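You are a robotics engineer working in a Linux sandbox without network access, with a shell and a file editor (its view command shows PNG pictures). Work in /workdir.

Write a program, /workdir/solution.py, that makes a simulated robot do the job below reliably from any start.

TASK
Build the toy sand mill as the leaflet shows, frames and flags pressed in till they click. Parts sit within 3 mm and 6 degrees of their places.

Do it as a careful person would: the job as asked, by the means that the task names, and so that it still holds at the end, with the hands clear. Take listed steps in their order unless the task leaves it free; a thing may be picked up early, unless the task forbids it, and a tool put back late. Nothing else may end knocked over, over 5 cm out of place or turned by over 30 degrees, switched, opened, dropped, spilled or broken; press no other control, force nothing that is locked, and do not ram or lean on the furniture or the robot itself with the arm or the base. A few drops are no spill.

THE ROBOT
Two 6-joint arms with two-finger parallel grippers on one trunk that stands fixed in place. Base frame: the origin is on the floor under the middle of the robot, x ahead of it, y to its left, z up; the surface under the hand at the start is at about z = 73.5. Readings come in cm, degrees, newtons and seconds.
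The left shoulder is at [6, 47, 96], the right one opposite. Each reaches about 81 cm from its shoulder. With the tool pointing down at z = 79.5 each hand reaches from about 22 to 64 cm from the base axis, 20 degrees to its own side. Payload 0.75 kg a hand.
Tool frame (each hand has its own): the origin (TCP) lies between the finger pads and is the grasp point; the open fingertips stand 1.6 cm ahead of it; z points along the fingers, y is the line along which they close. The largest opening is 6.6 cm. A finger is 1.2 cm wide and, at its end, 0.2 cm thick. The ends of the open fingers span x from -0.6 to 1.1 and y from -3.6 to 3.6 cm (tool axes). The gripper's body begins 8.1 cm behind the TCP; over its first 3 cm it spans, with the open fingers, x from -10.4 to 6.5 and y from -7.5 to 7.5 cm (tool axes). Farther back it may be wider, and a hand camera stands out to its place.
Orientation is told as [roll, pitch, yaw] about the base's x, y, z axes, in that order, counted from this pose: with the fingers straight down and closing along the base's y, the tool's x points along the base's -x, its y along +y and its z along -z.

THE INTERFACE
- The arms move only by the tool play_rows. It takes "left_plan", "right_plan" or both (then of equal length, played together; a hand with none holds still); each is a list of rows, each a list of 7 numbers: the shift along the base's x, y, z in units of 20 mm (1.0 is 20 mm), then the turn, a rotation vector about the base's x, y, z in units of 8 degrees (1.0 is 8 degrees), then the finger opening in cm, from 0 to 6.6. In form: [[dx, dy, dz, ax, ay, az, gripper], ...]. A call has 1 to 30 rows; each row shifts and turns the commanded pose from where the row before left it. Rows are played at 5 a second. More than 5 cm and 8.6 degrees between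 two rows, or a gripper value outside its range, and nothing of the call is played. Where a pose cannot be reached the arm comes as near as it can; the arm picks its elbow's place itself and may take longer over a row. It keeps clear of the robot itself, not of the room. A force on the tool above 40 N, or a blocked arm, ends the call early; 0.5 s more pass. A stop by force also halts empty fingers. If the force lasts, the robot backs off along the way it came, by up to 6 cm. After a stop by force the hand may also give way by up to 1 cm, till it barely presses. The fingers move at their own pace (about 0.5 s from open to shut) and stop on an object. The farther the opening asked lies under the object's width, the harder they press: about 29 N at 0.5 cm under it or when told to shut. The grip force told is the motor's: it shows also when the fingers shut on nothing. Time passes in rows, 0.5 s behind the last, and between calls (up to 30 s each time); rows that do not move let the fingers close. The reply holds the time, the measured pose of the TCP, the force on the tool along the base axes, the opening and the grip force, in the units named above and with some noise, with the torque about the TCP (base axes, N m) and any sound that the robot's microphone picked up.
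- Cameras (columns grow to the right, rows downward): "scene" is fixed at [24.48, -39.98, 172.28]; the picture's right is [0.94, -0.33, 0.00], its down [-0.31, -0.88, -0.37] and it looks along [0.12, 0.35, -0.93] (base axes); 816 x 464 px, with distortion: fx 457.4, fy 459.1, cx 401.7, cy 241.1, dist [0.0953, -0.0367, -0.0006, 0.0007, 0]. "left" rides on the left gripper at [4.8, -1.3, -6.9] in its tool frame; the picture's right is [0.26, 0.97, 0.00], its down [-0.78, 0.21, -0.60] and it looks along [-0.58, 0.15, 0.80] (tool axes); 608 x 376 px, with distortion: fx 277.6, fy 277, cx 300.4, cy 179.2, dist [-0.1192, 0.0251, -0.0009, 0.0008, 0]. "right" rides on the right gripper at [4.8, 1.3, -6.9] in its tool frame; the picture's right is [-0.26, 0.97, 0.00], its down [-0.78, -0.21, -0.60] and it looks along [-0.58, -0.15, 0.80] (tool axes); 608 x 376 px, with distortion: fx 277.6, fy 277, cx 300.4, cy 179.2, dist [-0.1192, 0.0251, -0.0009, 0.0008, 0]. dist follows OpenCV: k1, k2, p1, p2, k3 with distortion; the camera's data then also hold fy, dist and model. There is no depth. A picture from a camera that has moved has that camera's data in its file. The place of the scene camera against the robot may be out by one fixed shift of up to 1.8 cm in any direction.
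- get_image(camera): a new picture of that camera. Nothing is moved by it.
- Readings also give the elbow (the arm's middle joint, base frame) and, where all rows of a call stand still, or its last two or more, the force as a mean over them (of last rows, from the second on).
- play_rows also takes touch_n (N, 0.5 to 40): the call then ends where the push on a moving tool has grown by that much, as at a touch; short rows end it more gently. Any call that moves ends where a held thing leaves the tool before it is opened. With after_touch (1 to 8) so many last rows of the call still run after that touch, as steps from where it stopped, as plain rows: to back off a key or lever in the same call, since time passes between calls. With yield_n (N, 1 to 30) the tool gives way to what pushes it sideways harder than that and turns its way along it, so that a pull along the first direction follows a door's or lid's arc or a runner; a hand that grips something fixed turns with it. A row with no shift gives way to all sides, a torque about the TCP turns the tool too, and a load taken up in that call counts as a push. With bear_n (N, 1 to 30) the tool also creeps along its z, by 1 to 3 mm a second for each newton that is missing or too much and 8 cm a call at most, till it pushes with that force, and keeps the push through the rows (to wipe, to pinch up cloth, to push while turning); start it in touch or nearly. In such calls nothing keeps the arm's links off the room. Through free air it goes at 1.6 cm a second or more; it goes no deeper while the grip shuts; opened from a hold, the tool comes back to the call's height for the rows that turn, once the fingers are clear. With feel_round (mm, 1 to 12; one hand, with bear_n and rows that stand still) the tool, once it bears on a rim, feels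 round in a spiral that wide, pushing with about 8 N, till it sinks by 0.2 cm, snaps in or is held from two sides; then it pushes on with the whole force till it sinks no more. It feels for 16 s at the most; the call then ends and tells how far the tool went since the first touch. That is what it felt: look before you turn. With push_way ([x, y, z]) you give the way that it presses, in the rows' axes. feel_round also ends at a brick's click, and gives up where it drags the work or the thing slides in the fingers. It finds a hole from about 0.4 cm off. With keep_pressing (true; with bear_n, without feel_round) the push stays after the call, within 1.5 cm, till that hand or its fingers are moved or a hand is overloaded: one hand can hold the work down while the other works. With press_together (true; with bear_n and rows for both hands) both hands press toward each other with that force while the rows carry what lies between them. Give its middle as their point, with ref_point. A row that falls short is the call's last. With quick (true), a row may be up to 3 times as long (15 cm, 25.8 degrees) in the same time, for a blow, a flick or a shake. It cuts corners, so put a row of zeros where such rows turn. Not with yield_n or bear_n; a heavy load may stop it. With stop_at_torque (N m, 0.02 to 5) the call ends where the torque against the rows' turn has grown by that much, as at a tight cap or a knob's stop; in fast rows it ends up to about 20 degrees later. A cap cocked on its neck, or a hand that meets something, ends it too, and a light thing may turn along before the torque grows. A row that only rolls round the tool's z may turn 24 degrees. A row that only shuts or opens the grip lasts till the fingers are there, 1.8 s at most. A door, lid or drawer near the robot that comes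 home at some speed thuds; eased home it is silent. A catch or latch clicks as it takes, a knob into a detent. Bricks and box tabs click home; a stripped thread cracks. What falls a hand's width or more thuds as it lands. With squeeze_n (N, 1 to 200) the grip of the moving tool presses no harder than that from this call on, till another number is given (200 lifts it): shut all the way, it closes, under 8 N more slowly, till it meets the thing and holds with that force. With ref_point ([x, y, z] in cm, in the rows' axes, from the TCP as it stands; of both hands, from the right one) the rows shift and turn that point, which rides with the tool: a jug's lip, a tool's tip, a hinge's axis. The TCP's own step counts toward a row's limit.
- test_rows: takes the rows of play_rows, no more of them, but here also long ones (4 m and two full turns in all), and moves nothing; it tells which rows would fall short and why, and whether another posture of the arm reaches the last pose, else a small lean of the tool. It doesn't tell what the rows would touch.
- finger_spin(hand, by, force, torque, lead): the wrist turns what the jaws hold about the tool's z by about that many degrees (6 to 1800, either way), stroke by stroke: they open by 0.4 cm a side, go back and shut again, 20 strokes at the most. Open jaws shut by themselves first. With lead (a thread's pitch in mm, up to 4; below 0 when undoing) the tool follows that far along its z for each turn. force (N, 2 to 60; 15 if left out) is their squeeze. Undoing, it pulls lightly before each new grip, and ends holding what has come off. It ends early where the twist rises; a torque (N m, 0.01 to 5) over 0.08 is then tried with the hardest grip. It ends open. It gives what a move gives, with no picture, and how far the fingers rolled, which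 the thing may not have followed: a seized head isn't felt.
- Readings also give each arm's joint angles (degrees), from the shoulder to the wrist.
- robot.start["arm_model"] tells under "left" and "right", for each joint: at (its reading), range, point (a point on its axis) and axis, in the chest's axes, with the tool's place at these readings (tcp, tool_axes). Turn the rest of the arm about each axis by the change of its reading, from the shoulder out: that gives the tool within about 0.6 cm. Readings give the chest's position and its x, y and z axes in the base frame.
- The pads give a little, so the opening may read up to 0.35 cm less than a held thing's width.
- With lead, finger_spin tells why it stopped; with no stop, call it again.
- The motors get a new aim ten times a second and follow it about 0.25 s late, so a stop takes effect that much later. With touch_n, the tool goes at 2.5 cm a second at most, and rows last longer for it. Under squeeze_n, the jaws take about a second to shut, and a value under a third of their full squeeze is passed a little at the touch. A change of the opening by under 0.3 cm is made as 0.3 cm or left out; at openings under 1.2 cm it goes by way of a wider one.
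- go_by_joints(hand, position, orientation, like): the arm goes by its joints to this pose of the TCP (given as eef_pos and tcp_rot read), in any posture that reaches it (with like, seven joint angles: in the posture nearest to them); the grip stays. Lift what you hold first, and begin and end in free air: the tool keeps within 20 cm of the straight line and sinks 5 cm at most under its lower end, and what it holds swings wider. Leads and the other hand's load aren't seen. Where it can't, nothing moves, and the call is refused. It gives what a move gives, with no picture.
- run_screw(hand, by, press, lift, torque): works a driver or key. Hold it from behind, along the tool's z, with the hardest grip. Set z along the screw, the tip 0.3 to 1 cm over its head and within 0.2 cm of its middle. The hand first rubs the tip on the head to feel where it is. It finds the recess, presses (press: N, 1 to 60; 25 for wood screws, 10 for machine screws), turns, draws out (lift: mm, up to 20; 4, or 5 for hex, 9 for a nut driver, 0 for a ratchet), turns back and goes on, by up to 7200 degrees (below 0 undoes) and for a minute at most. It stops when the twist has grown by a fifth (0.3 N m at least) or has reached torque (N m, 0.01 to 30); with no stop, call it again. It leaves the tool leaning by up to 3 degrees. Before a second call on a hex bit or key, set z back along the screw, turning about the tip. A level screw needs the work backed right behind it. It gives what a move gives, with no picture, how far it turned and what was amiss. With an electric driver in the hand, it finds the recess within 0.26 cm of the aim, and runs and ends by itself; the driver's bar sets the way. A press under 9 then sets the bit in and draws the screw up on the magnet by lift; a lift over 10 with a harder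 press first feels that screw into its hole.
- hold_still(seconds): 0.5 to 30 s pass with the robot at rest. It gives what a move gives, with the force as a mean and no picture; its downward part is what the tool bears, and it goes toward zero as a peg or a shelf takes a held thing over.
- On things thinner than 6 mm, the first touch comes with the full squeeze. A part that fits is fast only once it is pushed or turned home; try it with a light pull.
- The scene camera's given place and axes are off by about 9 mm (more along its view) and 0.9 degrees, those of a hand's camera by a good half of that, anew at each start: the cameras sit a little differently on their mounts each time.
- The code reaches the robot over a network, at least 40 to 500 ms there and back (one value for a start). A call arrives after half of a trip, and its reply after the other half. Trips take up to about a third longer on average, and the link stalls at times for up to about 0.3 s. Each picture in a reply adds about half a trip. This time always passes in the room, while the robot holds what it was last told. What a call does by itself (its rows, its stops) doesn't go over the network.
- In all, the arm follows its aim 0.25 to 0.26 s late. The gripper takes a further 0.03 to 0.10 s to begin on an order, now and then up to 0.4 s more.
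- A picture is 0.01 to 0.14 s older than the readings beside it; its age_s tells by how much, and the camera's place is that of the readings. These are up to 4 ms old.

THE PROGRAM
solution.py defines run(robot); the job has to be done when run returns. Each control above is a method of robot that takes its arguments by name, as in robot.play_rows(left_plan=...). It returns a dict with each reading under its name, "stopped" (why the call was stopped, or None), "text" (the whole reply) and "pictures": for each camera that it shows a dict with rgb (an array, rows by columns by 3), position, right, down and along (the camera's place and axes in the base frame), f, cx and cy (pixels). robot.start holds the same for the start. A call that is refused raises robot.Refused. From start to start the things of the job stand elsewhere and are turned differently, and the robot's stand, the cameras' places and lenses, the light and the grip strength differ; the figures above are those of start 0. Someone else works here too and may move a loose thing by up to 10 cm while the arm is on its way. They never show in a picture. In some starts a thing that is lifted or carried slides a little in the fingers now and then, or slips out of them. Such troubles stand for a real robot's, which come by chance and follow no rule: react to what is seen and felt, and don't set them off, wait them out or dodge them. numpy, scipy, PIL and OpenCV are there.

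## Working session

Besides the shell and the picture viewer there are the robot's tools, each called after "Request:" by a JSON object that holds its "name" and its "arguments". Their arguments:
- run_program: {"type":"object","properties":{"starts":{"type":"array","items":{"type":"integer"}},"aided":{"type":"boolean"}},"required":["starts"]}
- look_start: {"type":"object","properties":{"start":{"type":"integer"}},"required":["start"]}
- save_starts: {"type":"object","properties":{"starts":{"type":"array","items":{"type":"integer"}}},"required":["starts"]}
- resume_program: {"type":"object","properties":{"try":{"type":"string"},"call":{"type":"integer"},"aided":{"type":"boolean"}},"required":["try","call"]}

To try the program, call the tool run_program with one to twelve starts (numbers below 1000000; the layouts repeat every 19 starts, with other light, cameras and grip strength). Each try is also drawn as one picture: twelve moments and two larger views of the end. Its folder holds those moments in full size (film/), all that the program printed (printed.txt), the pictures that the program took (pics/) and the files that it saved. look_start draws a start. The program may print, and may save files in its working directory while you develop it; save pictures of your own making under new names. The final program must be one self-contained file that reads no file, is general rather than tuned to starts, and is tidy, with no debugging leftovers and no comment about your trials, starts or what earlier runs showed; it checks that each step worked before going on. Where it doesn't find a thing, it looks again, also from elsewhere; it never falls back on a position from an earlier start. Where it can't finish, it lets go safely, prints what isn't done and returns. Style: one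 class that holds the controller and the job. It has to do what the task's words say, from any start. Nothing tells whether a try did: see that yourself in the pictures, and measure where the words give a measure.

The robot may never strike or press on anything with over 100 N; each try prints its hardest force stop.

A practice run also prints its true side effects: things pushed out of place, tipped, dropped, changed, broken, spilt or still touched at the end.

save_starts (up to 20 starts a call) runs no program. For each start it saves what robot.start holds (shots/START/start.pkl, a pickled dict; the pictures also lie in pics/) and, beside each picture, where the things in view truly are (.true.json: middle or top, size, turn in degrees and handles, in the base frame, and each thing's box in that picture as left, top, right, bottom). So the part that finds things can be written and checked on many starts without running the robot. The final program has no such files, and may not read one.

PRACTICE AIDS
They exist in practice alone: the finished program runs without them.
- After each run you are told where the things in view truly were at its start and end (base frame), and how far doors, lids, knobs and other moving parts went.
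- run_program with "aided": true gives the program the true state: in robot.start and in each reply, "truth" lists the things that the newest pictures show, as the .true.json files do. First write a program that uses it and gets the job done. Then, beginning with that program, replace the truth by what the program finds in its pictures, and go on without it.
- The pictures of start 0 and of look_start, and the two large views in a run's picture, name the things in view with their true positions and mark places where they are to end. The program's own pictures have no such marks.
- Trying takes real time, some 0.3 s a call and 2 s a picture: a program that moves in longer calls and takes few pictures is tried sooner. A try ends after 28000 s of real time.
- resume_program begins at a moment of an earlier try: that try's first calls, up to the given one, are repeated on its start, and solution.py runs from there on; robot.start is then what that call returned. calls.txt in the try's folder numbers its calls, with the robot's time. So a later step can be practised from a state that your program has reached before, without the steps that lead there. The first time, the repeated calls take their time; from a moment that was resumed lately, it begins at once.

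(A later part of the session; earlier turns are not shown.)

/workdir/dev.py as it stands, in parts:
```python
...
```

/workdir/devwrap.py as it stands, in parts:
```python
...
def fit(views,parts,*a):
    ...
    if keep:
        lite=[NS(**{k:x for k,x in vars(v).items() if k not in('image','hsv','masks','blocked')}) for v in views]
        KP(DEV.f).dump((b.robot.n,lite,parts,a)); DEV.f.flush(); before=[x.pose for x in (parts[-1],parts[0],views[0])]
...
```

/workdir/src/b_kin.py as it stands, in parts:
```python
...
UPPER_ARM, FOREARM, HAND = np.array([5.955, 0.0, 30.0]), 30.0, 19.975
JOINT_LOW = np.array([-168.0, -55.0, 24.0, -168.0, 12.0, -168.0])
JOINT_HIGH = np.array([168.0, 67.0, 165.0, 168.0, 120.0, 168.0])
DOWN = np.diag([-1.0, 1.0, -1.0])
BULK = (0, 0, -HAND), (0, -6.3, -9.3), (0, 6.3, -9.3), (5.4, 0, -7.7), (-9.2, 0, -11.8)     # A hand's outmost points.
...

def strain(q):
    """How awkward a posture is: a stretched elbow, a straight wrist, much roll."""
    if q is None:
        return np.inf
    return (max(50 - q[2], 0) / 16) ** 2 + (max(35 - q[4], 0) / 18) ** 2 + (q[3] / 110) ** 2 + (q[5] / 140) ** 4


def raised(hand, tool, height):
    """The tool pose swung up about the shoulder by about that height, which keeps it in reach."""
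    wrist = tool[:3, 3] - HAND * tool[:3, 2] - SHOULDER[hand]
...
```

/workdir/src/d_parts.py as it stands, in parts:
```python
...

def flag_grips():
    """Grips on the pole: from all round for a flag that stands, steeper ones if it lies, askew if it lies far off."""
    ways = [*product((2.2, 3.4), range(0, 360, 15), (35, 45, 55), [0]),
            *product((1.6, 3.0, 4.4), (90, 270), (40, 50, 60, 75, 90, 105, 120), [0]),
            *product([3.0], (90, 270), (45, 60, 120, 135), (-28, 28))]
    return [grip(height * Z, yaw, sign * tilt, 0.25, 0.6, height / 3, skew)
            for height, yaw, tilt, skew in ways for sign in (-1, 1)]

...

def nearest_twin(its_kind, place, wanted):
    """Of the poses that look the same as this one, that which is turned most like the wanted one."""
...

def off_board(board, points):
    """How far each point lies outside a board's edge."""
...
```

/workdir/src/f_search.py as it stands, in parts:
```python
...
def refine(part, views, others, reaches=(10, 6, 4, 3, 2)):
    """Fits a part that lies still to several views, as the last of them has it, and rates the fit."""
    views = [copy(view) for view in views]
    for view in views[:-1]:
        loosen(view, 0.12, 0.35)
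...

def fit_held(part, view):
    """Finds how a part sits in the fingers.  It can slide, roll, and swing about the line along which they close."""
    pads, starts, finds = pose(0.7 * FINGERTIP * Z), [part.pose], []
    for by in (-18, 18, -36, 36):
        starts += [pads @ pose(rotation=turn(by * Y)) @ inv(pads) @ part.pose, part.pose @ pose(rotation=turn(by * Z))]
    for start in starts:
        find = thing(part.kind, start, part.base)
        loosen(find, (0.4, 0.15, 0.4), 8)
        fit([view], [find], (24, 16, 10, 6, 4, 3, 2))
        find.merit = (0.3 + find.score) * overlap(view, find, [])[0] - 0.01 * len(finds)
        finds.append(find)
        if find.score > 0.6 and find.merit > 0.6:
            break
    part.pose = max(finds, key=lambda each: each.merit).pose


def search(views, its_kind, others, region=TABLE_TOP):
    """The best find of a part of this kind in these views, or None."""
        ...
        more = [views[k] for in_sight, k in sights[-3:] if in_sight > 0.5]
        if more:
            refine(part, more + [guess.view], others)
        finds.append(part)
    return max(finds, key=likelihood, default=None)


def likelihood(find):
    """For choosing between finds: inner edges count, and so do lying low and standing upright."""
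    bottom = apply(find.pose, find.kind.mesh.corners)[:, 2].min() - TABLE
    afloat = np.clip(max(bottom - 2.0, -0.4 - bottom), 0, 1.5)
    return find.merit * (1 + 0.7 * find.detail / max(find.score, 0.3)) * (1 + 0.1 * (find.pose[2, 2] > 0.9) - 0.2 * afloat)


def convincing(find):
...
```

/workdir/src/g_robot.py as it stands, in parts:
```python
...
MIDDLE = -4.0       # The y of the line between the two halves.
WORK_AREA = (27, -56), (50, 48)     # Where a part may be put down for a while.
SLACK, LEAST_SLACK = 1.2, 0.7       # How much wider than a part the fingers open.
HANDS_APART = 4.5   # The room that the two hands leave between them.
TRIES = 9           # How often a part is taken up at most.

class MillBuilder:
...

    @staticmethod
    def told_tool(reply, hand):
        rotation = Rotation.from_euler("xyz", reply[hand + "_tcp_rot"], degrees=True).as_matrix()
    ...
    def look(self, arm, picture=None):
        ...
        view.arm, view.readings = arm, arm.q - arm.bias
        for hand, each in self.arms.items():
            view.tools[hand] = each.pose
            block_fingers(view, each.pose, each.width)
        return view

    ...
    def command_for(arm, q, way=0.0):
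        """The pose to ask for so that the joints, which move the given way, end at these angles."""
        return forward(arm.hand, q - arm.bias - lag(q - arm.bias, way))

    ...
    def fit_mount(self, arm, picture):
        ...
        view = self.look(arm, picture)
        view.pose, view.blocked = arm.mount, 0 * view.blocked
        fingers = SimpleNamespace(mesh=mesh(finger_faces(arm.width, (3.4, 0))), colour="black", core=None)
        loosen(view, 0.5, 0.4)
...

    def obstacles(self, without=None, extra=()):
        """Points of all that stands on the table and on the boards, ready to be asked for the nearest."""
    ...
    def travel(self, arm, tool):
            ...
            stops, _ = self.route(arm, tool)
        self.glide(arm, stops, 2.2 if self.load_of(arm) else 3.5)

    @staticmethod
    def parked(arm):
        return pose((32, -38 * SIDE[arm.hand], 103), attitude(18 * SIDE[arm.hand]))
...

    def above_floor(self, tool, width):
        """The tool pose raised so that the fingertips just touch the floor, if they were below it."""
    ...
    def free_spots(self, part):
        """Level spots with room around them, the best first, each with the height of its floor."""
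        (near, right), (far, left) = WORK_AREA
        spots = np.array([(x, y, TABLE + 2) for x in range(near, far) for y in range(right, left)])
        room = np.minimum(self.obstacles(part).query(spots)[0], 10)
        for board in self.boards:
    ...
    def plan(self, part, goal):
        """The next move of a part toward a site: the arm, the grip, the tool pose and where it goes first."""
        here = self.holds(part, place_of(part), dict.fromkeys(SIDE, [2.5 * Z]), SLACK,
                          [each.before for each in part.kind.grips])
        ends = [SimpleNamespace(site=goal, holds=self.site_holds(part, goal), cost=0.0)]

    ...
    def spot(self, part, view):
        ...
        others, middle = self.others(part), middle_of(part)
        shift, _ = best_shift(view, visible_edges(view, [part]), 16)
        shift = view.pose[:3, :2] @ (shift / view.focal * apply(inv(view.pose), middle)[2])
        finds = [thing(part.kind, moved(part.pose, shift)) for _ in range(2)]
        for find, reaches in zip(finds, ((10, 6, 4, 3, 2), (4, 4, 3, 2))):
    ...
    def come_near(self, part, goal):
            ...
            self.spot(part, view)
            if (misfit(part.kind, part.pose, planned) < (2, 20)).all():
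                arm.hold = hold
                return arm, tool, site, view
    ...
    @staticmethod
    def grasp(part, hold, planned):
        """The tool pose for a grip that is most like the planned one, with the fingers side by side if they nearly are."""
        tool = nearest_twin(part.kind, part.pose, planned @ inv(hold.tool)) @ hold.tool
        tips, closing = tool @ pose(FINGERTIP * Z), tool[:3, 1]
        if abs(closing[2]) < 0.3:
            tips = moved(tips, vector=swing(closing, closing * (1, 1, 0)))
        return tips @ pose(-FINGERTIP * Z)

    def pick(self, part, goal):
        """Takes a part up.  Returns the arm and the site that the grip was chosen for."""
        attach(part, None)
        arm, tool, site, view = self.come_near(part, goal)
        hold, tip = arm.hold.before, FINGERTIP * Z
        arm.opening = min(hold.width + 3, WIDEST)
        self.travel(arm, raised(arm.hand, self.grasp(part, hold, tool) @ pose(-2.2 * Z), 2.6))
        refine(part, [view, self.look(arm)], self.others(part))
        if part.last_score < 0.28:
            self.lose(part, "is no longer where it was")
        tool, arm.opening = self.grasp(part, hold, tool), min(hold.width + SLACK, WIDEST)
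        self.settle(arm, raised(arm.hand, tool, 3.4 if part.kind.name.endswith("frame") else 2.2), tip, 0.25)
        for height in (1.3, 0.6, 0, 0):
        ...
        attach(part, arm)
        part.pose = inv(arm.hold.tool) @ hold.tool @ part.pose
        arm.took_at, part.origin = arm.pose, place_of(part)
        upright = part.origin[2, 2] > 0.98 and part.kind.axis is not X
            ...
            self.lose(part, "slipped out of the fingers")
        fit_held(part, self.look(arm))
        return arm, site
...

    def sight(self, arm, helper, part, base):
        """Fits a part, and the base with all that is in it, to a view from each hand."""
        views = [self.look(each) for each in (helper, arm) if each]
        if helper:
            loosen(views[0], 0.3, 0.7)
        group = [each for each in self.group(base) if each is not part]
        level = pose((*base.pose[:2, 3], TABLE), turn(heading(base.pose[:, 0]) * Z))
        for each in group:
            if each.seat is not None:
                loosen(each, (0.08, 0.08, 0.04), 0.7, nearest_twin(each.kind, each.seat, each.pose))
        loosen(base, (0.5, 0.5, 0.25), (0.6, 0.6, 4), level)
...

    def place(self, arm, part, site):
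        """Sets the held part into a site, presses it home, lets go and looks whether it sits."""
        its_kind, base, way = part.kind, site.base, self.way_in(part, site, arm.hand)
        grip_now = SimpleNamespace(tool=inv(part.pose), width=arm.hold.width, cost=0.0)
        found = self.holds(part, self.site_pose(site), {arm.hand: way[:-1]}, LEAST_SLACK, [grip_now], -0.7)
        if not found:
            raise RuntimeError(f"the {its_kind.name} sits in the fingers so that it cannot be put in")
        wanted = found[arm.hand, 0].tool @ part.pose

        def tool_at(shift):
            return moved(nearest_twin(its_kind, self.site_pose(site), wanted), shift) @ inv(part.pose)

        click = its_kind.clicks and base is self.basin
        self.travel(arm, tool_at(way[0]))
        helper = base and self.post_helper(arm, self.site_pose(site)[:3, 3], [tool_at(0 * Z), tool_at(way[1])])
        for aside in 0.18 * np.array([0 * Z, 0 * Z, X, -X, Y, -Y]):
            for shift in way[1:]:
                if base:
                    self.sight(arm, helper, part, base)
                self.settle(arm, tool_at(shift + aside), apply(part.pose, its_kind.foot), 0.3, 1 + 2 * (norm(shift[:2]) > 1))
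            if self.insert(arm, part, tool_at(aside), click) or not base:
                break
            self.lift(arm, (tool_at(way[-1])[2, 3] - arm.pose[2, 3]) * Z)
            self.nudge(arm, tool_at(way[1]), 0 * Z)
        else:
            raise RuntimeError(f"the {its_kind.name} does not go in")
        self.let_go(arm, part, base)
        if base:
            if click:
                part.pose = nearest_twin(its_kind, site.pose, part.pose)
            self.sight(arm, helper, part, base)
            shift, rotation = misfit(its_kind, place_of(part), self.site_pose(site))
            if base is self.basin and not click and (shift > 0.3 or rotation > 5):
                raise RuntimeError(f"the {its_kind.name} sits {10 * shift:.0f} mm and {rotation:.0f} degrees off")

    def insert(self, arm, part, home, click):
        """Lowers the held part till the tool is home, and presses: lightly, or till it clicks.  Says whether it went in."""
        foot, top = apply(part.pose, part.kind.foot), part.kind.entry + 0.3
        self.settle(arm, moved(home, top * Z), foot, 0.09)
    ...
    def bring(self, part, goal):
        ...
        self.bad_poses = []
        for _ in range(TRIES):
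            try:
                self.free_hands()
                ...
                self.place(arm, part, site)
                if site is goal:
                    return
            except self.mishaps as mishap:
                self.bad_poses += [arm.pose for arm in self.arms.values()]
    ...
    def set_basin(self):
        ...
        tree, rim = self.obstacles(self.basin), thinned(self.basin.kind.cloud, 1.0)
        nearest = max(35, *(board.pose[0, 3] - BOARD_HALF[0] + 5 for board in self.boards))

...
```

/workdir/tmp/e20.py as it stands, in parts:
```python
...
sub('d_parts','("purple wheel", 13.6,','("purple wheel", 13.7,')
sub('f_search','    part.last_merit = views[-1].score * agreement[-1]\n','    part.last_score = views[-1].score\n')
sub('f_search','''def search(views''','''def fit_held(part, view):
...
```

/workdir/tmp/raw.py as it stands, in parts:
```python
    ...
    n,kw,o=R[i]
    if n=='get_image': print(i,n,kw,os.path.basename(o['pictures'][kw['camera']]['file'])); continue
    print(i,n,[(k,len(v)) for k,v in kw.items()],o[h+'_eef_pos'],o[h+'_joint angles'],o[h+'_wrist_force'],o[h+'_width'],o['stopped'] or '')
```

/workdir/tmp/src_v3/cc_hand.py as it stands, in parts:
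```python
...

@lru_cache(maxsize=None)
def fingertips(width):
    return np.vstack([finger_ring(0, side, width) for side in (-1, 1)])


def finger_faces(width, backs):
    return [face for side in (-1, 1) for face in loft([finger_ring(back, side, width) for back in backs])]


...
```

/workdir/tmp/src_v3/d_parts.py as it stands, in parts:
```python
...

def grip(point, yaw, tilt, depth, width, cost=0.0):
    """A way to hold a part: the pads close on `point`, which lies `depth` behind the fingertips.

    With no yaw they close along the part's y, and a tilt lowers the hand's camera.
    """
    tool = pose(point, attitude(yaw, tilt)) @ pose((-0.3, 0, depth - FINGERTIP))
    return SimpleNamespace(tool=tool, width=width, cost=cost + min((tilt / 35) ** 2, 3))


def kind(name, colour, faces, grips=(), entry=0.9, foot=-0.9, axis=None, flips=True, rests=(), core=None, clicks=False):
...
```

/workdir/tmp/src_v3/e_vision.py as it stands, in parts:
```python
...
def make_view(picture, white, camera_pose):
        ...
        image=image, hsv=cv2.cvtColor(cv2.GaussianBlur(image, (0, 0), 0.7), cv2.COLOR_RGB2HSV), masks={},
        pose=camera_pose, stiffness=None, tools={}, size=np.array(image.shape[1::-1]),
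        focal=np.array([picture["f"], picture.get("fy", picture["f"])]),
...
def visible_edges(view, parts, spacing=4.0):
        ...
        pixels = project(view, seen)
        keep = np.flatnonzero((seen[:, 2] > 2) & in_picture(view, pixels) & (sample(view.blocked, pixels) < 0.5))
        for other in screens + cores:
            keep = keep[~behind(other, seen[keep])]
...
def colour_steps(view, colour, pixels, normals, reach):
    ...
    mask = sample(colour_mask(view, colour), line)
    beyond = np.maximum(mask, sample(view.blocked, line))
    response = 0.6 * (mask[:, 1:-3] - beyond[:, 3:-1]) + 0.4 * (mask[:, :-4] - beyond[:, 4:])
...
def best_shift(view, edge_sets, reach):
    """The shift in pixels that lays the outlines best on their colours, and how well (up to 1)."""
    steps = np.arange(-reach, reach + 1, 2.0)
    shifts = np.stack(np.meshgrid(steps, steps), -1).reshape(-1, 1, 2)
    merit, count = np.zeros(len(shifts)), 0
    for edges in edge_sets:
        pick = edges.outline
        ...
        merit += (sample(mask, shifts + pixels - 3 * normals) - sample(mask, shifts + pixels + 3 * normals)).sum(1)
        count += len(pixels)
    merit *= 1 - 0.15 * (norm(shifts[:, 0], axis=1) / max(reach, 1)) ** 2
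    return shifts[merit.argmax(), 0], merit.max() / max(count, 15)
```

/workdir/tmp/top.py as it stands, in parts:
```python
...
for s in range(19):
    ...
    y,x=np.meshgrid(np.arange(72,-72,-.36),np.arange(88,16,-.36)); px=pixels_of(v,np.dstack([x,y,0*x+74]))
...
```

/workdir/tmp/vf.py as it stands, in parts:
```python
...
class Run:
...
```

```bash
cd /workdir && cp -r src tmp/src_v4 && cat > tmp/e1.py <<'E'
import sys; sys.path.insert(0,'/workdir')
from ed import *
# ---- kinematics
sub('b_kin','''JOINT_LOW = np.array([-168.0, -55.0, 24.0, -168.0, 12.0, -168.0])
JOINT_HIGH = np.array([168.0, 67.0, 165.0, 168.0, 120.0, 168.0])
''','''# The joint angles that are planned with, and those that may be asked for at all.
JOINT_LOW, JOINT_HIGH = np.array([[-168.0, -55, 24, -168, 9, -168], [168, 68, 165, 168, 121, 168]])
JOINT_RANGE = np.array([[-174.0, -100, 15, -174, -100, -174], [174, 69.6, 175, 174, 125, 174]])
''')
redef('b_kin','posture','''
def off_the_body(tool):
    """How much farther from the robot's own body a hand is than it has to be."""
    return norm(apply(tool, BULK)[:, :2], axis=1).min() - 20


def posture(hand, tool):
    """Joint angles for a tool pose if the arm can take it with some room to spare, else None."""
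    q = inverse(hand, tool)
    return q if q is not None and (JOINT_LOW < q).all() and (q < JOINT_HIGH).all() and off_the_body(tool) > 0 else None
''')
redef('b_kin','strain','''
def strain(q):
    """How awkward a posture is: a stretched elbow, a straight wrist, much roll, a joint near its end."""
    if q is None:
        return np.inf
    near_the_end = max(5 - min((q - JOINT_LOW).min(), (JOINT_HIGH - q).min()), 0)
    return ((max(50 - q[2], 0) / 15) ** 2 + (max(35 - q[4], 0) / 14) ** 2
            + (q[3] / 110) ** 2 + (q[5] / 140) ** 4 + 0.6 * near_the_end)
''')
# ---- parts
redef('d_parts','grip','''
def grip(point, yaw, tilt, depth, width, cost=0.0):
    """A way to hold a part: the pads close on `point`, which lies `depth` behind the fingertips.

    With no yaw they close along the part's y, and a tilt lowers the hand's camera.
    """
    tool = pose(point, attitude(yaw, tilt)) @ pose((-0.3, 0, depth - FINGERTIP))
    return SimpleNamespace(tool=tool, width=width, cost=cost + min((tilt / 35) ** 2, 3))
''')
redef('d_parts','flag_grips','''
def flag_grips():
    """Grips on the pole: from all round for a flag that stands, and steeper ones for a flag that lies."""
    across = [side + roll for side in (90, 270) for roll in range(-30, 31, 15)]
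    ways = [*product((2.2, 3.4), range(0, 360, 15), (35, 45, 55)), *product((1.6, 4.2), across, range(45, 121, 15))]
    return [grip(height * Z, yaw, sign * tilt, 0.25, 0.6, height / 3) for height, yaw, tilt in ways for sign in (-1, 1)]
''')
sub('d_parts','''def nearest_twin(''','''def spins_of(its_kind, place):
    """Poses to try for a part that looks much the same when it is turned about its z."""
    return [place @ pose(rotation=turn(by * Z)) for by in (range(30, 360, 30) if its_kind.name == "flag" else ())]


def nearest_twin(''')
sub('cc_hand','''def finger_faces(width, backs):
    return [face for side in (-1, 1) for face in loft([finger_ring(back, side, width) for back in backs])]
''','''@lru_cache(maxsize=None)
def finger_mesh(width, backs):
    return mesh([face for side in (-1, 1) for face in loft([finger_ring(back, side, width) for back in backs])])
''')
sub('g_robot','mesh=mesh(finger_faces(arm.width, (3.4, 0)))','mesh=finger_mesh(arm.width, (3.4, 0))')
sub('g_robot','view.pose, view.blocked = arm.mount, 0 * view.blocked','view.pose, view.unsure, view.screens = arm.mount, 0 * view.unsure, []')
# ---- vision
redef('e_vision','block_fingers','''
def finger_pixels(view, tool, width):
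    """The pixels that a hand's fingers cover."""
    canvas = np.zeros_like(view.blocked)
    for side in (-1, 1):
        rings = [apply(inv(view.pose) @ tool, finger_ring(back, side, width)) for back in range(8)]
        for corners in map(np.vstack, zip(rings, rings[1:])):
            if corners[:, 2].min() > 1:
                cv2.fillConvexPoly(canvas, cv2.convexHull(np.round(project(view, corners)).astype(np.int32)), 1)
    return canvas


def add_hands(view, own, tools, widths):
    """Blocks all fingers in a view.  What the own ones hide is known in depth, so only their outline is unsure."""
    pixels = {hand: finger_pixels(view, tools[hand], widths[hand]) for hand in SIDE}
    view.blocked = np.maximum(view.blocked, cv2.dilate(np.maximum(*pixels.values()), np.ones((5, 5))))
    view.unsure = view.blocked * (1 - cv2.erode(pixels[own], np.ones((7, 7))))
    view.screens = [screen_of(finger_mesh(widths[own], (7.6, 5.5, 0)), inv(view.pose) @ tools[own])]
    view.tools = tools
''')
sub('e_vision','stiffness=None, tools={}, size','stiffness=None, size')
sub('e_vision','(sample(view.blocked, pixels) < 0.5))\n        for other in screens + cores:','(sample(view.unsure, pixels) < 0.5))\n        for other in screens + cores + view.screens:')
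sub('e_vision','beyond = np.maximum(mask, sample(view.blocked, line))','beyond = np.maximum(mask, sample(view.unsure, line))')
sub('g_robot','''        for hand, each in self.arms.items():
            view.tools[hand] = each.pose
            block_fingers(view, each.pose, each.width)
''','''        add_hands(view, arm.hand, {hand: each.pose for hand, each in self.arms.items()},
                  {hand: each.width for hand, each in self.arms.items()})
''')
redef('f_search','fit_held','''
def fit_held(part, view):
    """Finds how a part sits in the fingers.  It can slide, roll, and swing about the line along which they close."""
    pads, finds = pose(0.7 * FINGERTIP * Z), []
    swings = [pads @ pose(rotation=turn(by * Y)) @ inv(pads) @ part.pose for by in (0, -18, 18, -36, 36)]
    for start in swings + spins_of(part.kind, part.pose):
        find = thing(part.kind, start, part.base)
        loosen(find, (0.4, 0.15, 0.4), 8)
        fit([view], [find], (24, 16, 10, 6, 4, 3, 2))
        find.merit = (0.3 + find.score) * overlap(view, find, [])[0] - norm(offset(start, part.pose)[3:]) / 1000
        finds.append(find)
        if find.score > 0.7 and find.merit > 0.6:
            break
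    part.pose = max(finds, key=lambda each: each.merit).pose
''')
sub('f_search','''        if more:
            refine(part, more + [guess.view], others)
        finds.append(part)
    return max(finds, key=likelihood, default=None)
''','''        if more:
            refine(part, more + [guess.view], others)
        finds.append(part)
    return best_spin(max(finds, key=likelihood), others) if finds else None


def best_spin(find, others):
    """A find, or a better one that is turned about its z."""
    spun = [thing(find.kind, place) for place in spins_of(find.kind, find.pose) if find.merit < 0.7]
    for each in spun:
        refine(each, find.views, others)
    return max([find] + [each for each in spun if each.merit > 1.1 * find.merit], key=lambda each: each.merit)
''')
sub('f_search','''    views = [copy(view) for view in views]
''','''    part.views, views = views, [copy(view) for view in views]
''')
E
python tmp/e1.py && sed -i 's/        for h,w in l.widths.items(): block_fingers.*/        add_hands(v,l.arm.hand,dict(l.tools,**{l.arm.hand:l.first@inv(l.arm.mount)}),l.widths)/' tmp/vf.py && sed -i "s/('image','hsv','masks','blocked')/('image','hsv','masks','blocked','unsure','screens')/" devwrap.py && grep -n "block_fingers\|finger_faces" -r src tmp/*.py *.py | grep -v solution | cut -c1-100
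```

```text
tmp/e1.py:53:sub('cc_hand','''def finger_faces(width, backs):
tmp/e1.py:59:sub('g_robot','mesh=mesh(finger_faces(arm.width, (3.4, 0)))','mesh=finger_mesh(arm.widt
tmp/e1.py:62:redef('e_vision','block_fingers','''
tmp/e1.py:87:            block_fingers(view, each.pose, each.width)
tmp/t1.py:17:    v.blocked*=0; block_fingers(v,b.arms['left'].pose,b.arms['left'].width); im[...,0]=
```

```bash
cd /workdir && cat > tmp/e2.py <<'E'
import sys; sys.path.insert(0,'/workdir')
from ed import *
sub('f_search','''    part.views, views = views, [copy(view) for view in views]
''','''    views = [copy(view) for view in views]
''')
sub('f_search','''        finds.append(part)
    return best_spin(max(finds, key=likelihood), others) if finds else None
''','''        finds.append((part, more + [guess.view]))
    return best_spin(*max(finds, key=lambda find: likelihood(find[0])), others) if finds else None
''')
sub('f_search','def best_spin(find, others):','def best_spin(find, views, others):')
sub('f_search','refine(each, find.views, others)','refine(each, views, others)')
# ---- controller
G='g_robot'
sub(G,'''        return forward(arm.hand, q - arm.bias - lag(q - arm.bias, way))''','''        return forward(arm.hand, np.clip(q - arm.bias - lag(q - arm.bias, way), *JOINT_RANGE))''')
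sub(G,'''WORK_AREA = (27, -56), (50, 48)     # Where a part may be put down for a while.
''','')
sub(G,'''    def obstacles(self''','''    def near_edge(self):
        """The x from which on there is surely table under a part."""
        return min(board.pose[0, 3] for board in self.boards) - BOARD_HALF[0] + 5

    def obstacles(self''')
sub(G,'''        (near, right), (far, left) = WORK_AREA
        spots = np.array([(x, y, TABLE + 2) for x in range(near, far) for y in range(right, left)])
''','''        spots = np.array([(x, y, TABLE + 2) for x in np.arange(max(self.near_edge(), 27), 51) for y in range(-56, 48)])
''')
sub(G,'''nearest = max(35, *(board.pose[0, 3] - BOARD_HALF[0] + 5 for board in self.boards))''','''nearest = max(35, self.near_edge())''')
redef(G,'above_floor','''
    def sunk(self, points, inset=-0.15):
        """How far the lowest of these points is under the floor."""
        return (self.floor(points, inset) - points[:, 2]).max()

    def grounded(self, part):
        """The place of a loose part.  If it lies on its side, a small error of its height is taken out."""
        depth = self.sunk(apply(part.pose, part.kind.cloud), 0.5)
        return moved(part.pose, depth * Z) if abs(depth) < 0.7 and part.pose[2, 2] < 0.9 else part.pose
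''')
redef(G,'floor','''
    def floor(self, points, inset=-0.15):
        """Height of the table or of a board under each point."""
        return TABLE + BOARD * np.any([off_board(board, points) < -inset for board in self.boards], 0)
''')
redef(G,'holds','''
    def hold_option(self, hand, tool, width, way):
        """What a tool pose and its way cost the arm, with the joint angles along it."""
        if tool[2, 2] > -0.42 or abs(tool[2, 1]) > 0.65 or posture(hand, tool) is None:
            return np.inf, tool, ()
        rise = max(self.sunk(apply(tool, fingertips(width))), 0)
        joints = [posture(hand, moved(tool, shift)) for shift in (rise * Z, *way)]
        cost = max(map(strain, joints)) + 2 * (1 + tool[2, 2]) + 12 * tool[2, 1] ** 2 + (6 * rise if rise < 0.4 else np.inf)
        cost += 20 * max(tool[2, 2] + 0.58, 0) + 1.5 * max(2.5 - off_the_body(moved(tool, way[0])), 0)
        cost += sum(4 * (norm(offset(tool, bad).reshape(2, 3), axis=1) < (8, 20)).all() for bad in self.bad_poses)
        return cost, tool, joints

    def holds(self, part, place, ways, slack, grips=None, least=-0.2):
        """The hands and grips that can hold a part in this place and along each hand's way, with cost and tool pose."""
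        place = levelled(part.kind, place)
        tree, around, found = self.obstacles(part, [thing(part.kind, place)]), self.obstacles(part), {}
        hands = [hand for hand in ways if norm(place[:3, 3] - SHOULDER[hand]) < 82]
        for hand, (number, each) in product(hands, enumerate(grips or part.kind.grips)):
            width, best = min(each.width + slack, WIDEST), np.inf
            options = [self.hold_option(hand, place @ twin @ each.tool, width, ways[hand]) for twin in part.kind.twins]
            for cost, tool, joints in sorted(options, key=lambda option: option[0]):
                if cost >= best:
                    break
                balls = arm_balls(hand, joints[0], width)
                spare = self.room(balls, tree)
                for q in joints[1:] if spare > least else ():
                    spare = min(spare, self.room(arm_balls(hand, q, each.width), around))
                cost += 14 * max(0.4 - spare, 0) ** 2 + 2 * max(clutter(balls), 0)
                if spare > least and cost < best:
                    best, found[hand, number] = cost, SimpleNamespace(cost=cost + each.cost / 2, tool=tool)
        return found
''')
sub(G,'''        here = self.holds(part, place_of(part), dict.fromkeys(SIDE, [2.5 * Z]), SLACK,
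                          [each.before for each in part.kind.grips])
''','''        here = self.holds(part, self.grounded(part), dict.fromkeys(SIDE, [2.5 * Z]), SLACK)
        here = here or self.holds(part, self.grounded(part), dict.fromkeys(SIDE, [2.5 * Z]), LEAST_SLACK, least=-0.4)
''')
sub(G,'''            if (misfit(part.kind, part.pose, planned) < (2, 20)).all():
''','''            in_reach = posture(arm.hand, self.grasp(part, hold, tool)) is not None
            if in_reach and (misfit(part.kind, part.pose, planned) < (2, 20)).all():
''')
redef(G,'grasp','''
    def grasp(part, hold, planned):
        """The tool pose for a grip that is most like the planned one.

        The fingers are set side by side if they nearly are, but on a thin pole they stay as planned.
        """
        tool = nearest_twin(part.kind, part.pose, planned @ inv(hold.tool)) @ hold.tool
        tips, closing, slope = tool @ pose(FINGERTIP * Z), tool[:3, 1], planned[2, 1] * (hold.width < 1)
        if abs(closing[2] - slope) < 0.35:
            tips = moved(tips, vector=swing(closing, unit(closing * (1, 1, 0)) * np.sqrt(1 - slope ** 2) + slope * Z))
        return tips @ pose(-FINGERTIP * Z)

    def opening_for(self, arm, q):
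        """How far the fingers open around their part at these joint angles: less where there is little room."""
        wide, narrow = (min(arm.hold.width + slack, WIDEST) for slack in (SLACK, LEAST_SLACK))
        rooms = [self.room(arm_balls(arm.hand, q, width), self.obstacles()) for width in (wide, narrow)]
        return wide if rooms[0] > min(0.1, rooms[1] - 0.1) else narrow
''')
E
python tmp/e2.py; grep -n "BOARD_HALF\[0\] + 5" src/g_robot.py
```

```text
258:        return min(board.pose[0, 3] for board in self.boards) - BOARD_HALF[0] + 5
```

```bash
cd /workdir && cat > tmp/edge.py <<'E'
import sys; sys.path.insert(0,'/workdir')
from dev import *
ims=[]
for s in range(19):
    st=pickle.load(open(f'shots/{s}/start.pkl','rb')); p=st['pictures']['scene']
    v=make_view(p,white_of(p['rgb']),MillBuilder.told_camera(p))
    xs=np.arange(10,80,.25); ys=np.arange(-70,65,.4)
    g=np.dstack([*np.meshgrid(xs,ys),np.full((len(ys),len(xs)),TABLE)])
    px=pixels_of(v,g).astype(np.float32)
    im=cv2.remap(p['rgb'][...,::-1].copy(),px,None,cv2.INTER_LINEAR)
    for x in range(20,80,10): cv2.line(im,(4*(x-10),0),(4*(x-10),400),(0,255,255),1)
    B=[t['centre'][0] for t in true_things(s) if 'board' in t['name']]
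    cv2.putText(im,f'{s} {B}',(4,14),0,.5,(0,0,255),2); ims.append(im)
sheet(ims,7)
E
python tmp/edge.py
```

```text
(no output)
```

View /workdir/tmp/m.png

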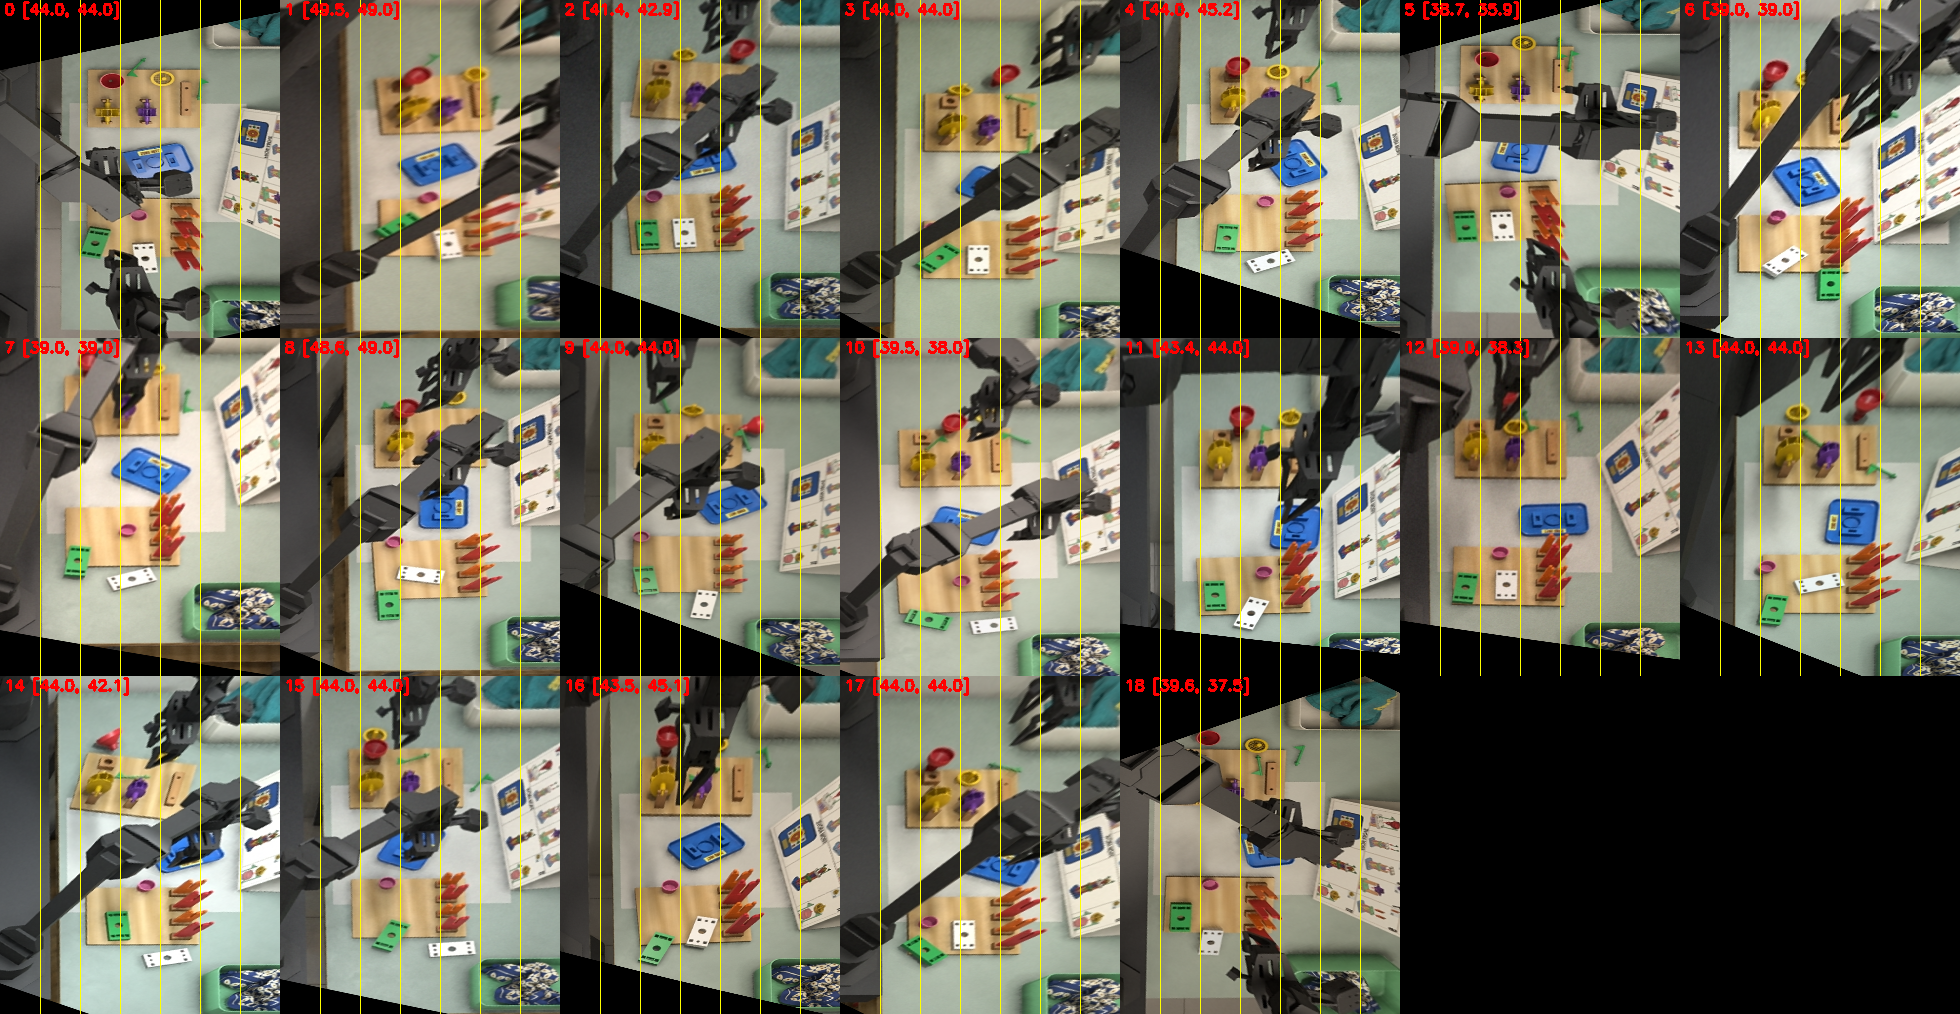

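```bash
cd /workdir && cat > tmp/e3.py <<'E'
import sys; sys.path.insert(0,'/workdir')
from ed import *
G='g_robot'
sub(G,'''return min(board.pose[0, 3] for board in self.boards) - BOARD_HALF[0] + 5''','''return np.mean([board.pose[0, 3] for board in self.boards]) - BOARD_HALF[0] + 1.5''')
sub(G,'''        arm, tool, site, view = self.come_near(part, goal)
        hold, tip = arm.hold.before, FINGERTIP * Z
''','''        arm, tool, site, view = self.come_near(part, goal)
        hold, tip = arm.hold, FINGERTIP * Z
''')
sub(G,'''        tool, arm.opening = self.grasp(part, hold, tool), min(hold.width + SLACK, WIDEST)
''','''        tool = self.grasp(part, hold, tool)
        if inverse(arm.hand, tool) is None:
            raise RuntimeError(f"the {part.kind.name} is too far off for this grip")
        arm.opening = self.opening_for(arm, inverse(arm.hand, tool), part)
''')
sub(G,'''    def opening_for(self, arm, q):
        """How far the fingers open around their part at these joint angles: less where there is little room."""
        wide, narrow = (min(arm.hold.width + slack, WIDEST) for slack in (SLACK, LEAST_SLACK))
        rooms = [self.room(arm_balls(arm.hand, q, width), self.obstacles()) for width in (wide, narrow)]
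''','''    def opening_for(self, arm, q, part):
        """How far the fingers open around a part at these joint angles: less where there is little room."""
        wide, narrow = (min(arm.hold.width + slack, WIDEST) for slack in (SLACK, LEAST_SLACK))
        rooms = [self.room(arm_balls(arm.hand, q, width), self.obstacles(part)) for width in (wide, narrow)]
''')
sub(G,'''        part.pose = inv(arm.hold.tool) @ hold.tool @ part.pose
''','')
sub(G,'''        self.glide(arm, stops, 2.2 if self.load_of(arm) else 3.5)
''','''        self.glide(arm, stops, 2.2 if self.load_of(arm) else 3.5)
        if norm(offset(arm.pose, tool)[:3]) > 0.4:
            self.reset_command(arm)
''')
redef(G,'sight','''
    def sight(self, arm, helper, part, base):
        """Fits a part, and the base with all that is in it, to a view from each hand."""
        views = [self.look(each) for each in (helper, arm) if each]
        fit_site(views, base, [each for each in self.group(base) if each is not part], part)
        if part.base is arm and part.score < 0.45:
            fit_held(part, views[-1])
        if base is self.basin and max(base.score, views[-1].score) < 0.3:
            self.lose(base, "is not where it was")
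''')
sub('f_search','''def search(views''','''def shift_to_fit(view, parts, point, reach):
    """The shift across a view, up to about `reach` cm at a point, that lays these parts best on their colours."""
    scale = apply(inv(view.pose), point)[2] / view.focal
    return view.pose[:3, :2] @ (scale * best_shift(view, visible_edges(view, parts), 2 * (reach / abs(scale[0]) // 2)))


def fit_site(views, base, group, part):
    """Fits a base, its group and a part near it.  The last view is trusted; the pose of one before it is not."""
    point, free, finds = middle_of(part), (*views, *group, part), []
    for view in views[:-1]:
        view.pose = moved(view.pose, -shift_to_fit(view, group, point, 2.2))
    starts, shift = [each.pose for each in free], shift_to_fit(views[-1], group, point, 1.4)
    for by in (0 * Z, shift) if norm(shift) > 0.25 else (0 * Z,):
        for each, start in zip(free, starts):
            each.pose = moved(start, by * any(each is other for other in (*views[:-1], base)))
        for view in views[:-1]:
            loosen(view, 0.4, 0.7)
        for each in group:
            if each.seat is not None:
                loosen(each, (0.08, 0.08, 0.04), 0.7, nearest_twin(each.kind, each.seat, each.pose))
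        loosen(base, (0.5, 0.5, 0.35), (0.6, 0.6, 4), pose((*base.pose[:2, 3], TABLE), turn(heading(base.pose[:, 0]) * Z)))
        loosen(part, 0.3, 5)
        fit(views, group + [part], (12, 7, 4, 3, 2, 1.5), 3.0)
        merit = sum(view.support * (1 + 0.7 * view.detail / max(view.score, 0.1)) for view in views)
        finds.append((merit, [(each.pose, each.score) for each in free]))
    for each, result in zip(free, max(finds, key=lambda find: find[0])[1]):
        each.pose, each.score = result


def search(views''')
sub('e_vision','''    """The shift in pixels that lays the outlines best on their colours, and how well (up to 1)."""''','''    """The shift in pixels that lays the outlines best on their colours."""''')
sub('e_vision','''    merit, count = np.zeros(len(shifts)), 0
''','''    merit = np.zeros(len(shifts))
''')
sub('e_vision','''        count += len(pixels)
    merit *= 1 - 0.15 * (norm(shifts[:, 0], axis=1) / max(reach, 1)) ** 2
    return shifts[merit.argmax(), 0], merit.max() / max(count, 15)
''','''    return shifts[((merit + 1) * (1 - 0.15 * (norm(shifts[:, 0], axis=1) / max(reach, 1)) ** 2)).argmax(), 0]
''')
sub(G,'''        shift, _ = best_shift(view, visible_edges(view, [part]), 16)
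        shift = view.pose[:3, :2] @ (shift / view.focal * apply(inv(view.pose), middle)[2])
''','''        shift = shift_to_fit(view, [part], middle, 1.2)
''')
redef(G,'place','''
    def place(self, arm, part, site):
        """Sets the held part into a site, presses it home, lets go and looks whether it sits."""
        its_kind, base, way = part.kind, site.base, self.way_in(part, site, arm.hand)
        grip_now = SimpleNamespace(tool=inv(part.pose), width=arm.hold.width, cost=0.0)
        found = self.holds(part, self.site_pose(site), {arm.hand: way[:-1]}, LEAST_SLACK, [grip_now], -0.7)
        if not found:
            raise RuntimeError(f"the {its_kind.name} sits in the fingers so that it cannot be put in")
        wanted = found[arm.hand, 0].tool @ part.pose

        def tool_at(shift):
            return moved(nearest_twin(its_kind, self.site_pose(site), wanted), shift) @ inv(part.pose)

        click = its_kind.clicks and base is self.basin
        self.travel(arm, tool_at(way[0]))
        helper = base and self.post_helper(arm, self.site_pose(site)[:3, 3], [tool_at(0 * Z), tool_at(way[1])])
        for aside in 0.18 * np.array([0 * Z, 0 * Z, X, -X, Y, -Y]):
            for shift in way[1:]:
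                if base:
                    self.sight(arm, helper, part, base)
                self.settle(arm, tool_at(shift + aside), foot_of(part), 0.3, 3 if norm(shift[:2]) > 1 else 1)
            if self.lower(arm, part, tool_at(aside)) and (not click or self.press(arm, part, tool_at(aside))) or not base:
                break
            self.lift(arm, (tool_at(way[-1])[2, 3] - arm.pose[2, 3]) * Z)
            self.nudge(arm, tool_at(way[1]), 0 * Z)
        else:
            raise RuntimeError(f"the {its_kind.name} does not go in")
        if base is self.basin and not click:
            inward = ((base.pose @ site.pose)[:3, 3] - self.site_pose(site)[:3, 3]) * (1, 1, 0)
            self.settle(arm, tool_at(min(norm(inward), PLAY) * unit(inward) + HOVER * Z), foot_of(part), 0.06, 5)
        attach(part, base)
        self.set_fingers(arm, self.opening_for(arm, arm.q, part))
        self.draw_back(arm)
        if click:
            part.pose = nearest_twin(its_kind, site.pose, part.pose)
        if base:
            self.sight(arm, helper, part, base)
''')
redef(G,'insert','''
    def lower(self, arm, part, home):
        """Lowers the held part till the tool is all but home.  Says whether nothing was in the way."""
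        top = part.kind.entry + 0.3
        self.settle(arm, moved(home, top * Z), foot_of(part), 0.09)
        return all(self.nudge(arm, moved(home, level * Z), foot_of(part))[2] > -0.38
                   for level in np.linspace(top, HOVER, int(top / 0.5) + 2)[1:])

    def press(self, arm, part, home):
        """Presses the held part down, harder and harder, till it clicks.  Says whether it did."""
        clicks, point = self.clicks, apply(arm.pose, foot_of(part))
        q = inverse(arm.hand, moved(arm.pose, min(apply(home, foot_of(part))[2] - point[2], 0) * Z))
        for force in (4, 8, 12, 16):
            if self.clicks <= clicks:
                self.push(arm, q, point, -force * Z)
        self.push(arm, arm.q, point, 0 * Z)
        return self.clicks > clicks
''')
redef(G,'let_go','')
sub('d_parts','''def off_board(''','''def foot_of(part):
    return apply(part.pose, part.kind.foot)


def off_board(''')
sub(G,'''TRIES = 9 ''','''HOVER = 0.08        # How high over its seat a part is centred.
PLAY = 0.12         # How far a part can be shifted on what it sits on.
TRIES = 9 ''')
sub(G,'''        for _ in range(TRIES):
            try:''','''        for count in range(TRIES):
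            try:''')
sub(G,'''                if site is goal:
                    return
''','''                if site is goal and self.sits(part, goal, 0.24 + 0.04 * count):
                    return
''')
sub(G,'''    @staticmethod
    def report(text):''','''    def sits(self, part, site, limit):
        """Whether a part that was let go in the mill is seen in its place.  A wheel has more play, along its axle."""
        if site.base is not self.basin or part.kind.clicks:
            return True
        shift, rotation = misfit(part.kind, part.pose, site.pose)
        return shift < limit + 0.1 * (part.kind.axis is X) and rotation < 5

    @staticmethod
    def report(text):''')
E
python tmp/e3.py && sed -n '/    def pick/,/    def holding/p' src/g_robot.py
```

```text
    def pick(self, part, goal):
        """Takes a part up.  Returns the arm and the site that the grip was chosen for."""
        attach(part, None)
        arm, tool, site, view = self.come_near(part, goal)
        hold, tip = arm.hold, FINGERTIP * Z
        arm.opening = min(hold.width + 3, WIDEST)
        self.travel(arm, raised(arm.hand, self.grasp(part, hold, tool) @ pose(-2.2 * Z), 2.6))
        refine(part, [view, self.look(arm)], self.others(part))
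        if part.last_score < 0.28:
            self.lose(part, "is no longer where it was")
        tool = self.grasp(part, hold, tool)
        if inverse(arm.hand, tool) is None:
            raise RuntimeError(f"the {part.kind.name} is too far off for this grip")
        arm.opening = self.opening_for(arm, inverse(arm.hand, tool), part)
        self.settle(arm, raised(arm.hand, tool, 3.4 if part.kind.name.endswith("frame") else 2.2), tip, 0.25)
        for height in (1.3, 0.6, 0, 0):
            error = self.nudge(arm, moved(tool, height * Z), tip)
            if error[2] < -0.7:
                self.lift(arm, 2.5 * Z)
                self.lose(part, "is in the way of the fingers")
            if not height and norm(error[:3]) < 0.13:
                break
        self.set_fingers(arm, arm.hold.width + 0.3)
        arm.opening = 0.0
        self.play(arm, [self.command_for(arm, arm.q)] * 3)
        if not self.holding(arm):
            self.lose(part, "was not caught by the fingers")
        attach(part, arm)
        arm.took_at, part.origin = arm.pose, place_of(part)
        upright = part.origin[2, 2] > 0.98 and part.kind.axis is not X
        self.lift(arm, (part.kind.entry + 1.5) * (part.origin[:3, 2] if upright else Z))
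        if not self.holding(arm):
            self.lose(part, "slipped out of the fingers")
        fit_held(part, self.look(arm))
        return arm, site

    @staticmethod
    def holding(arm):
```

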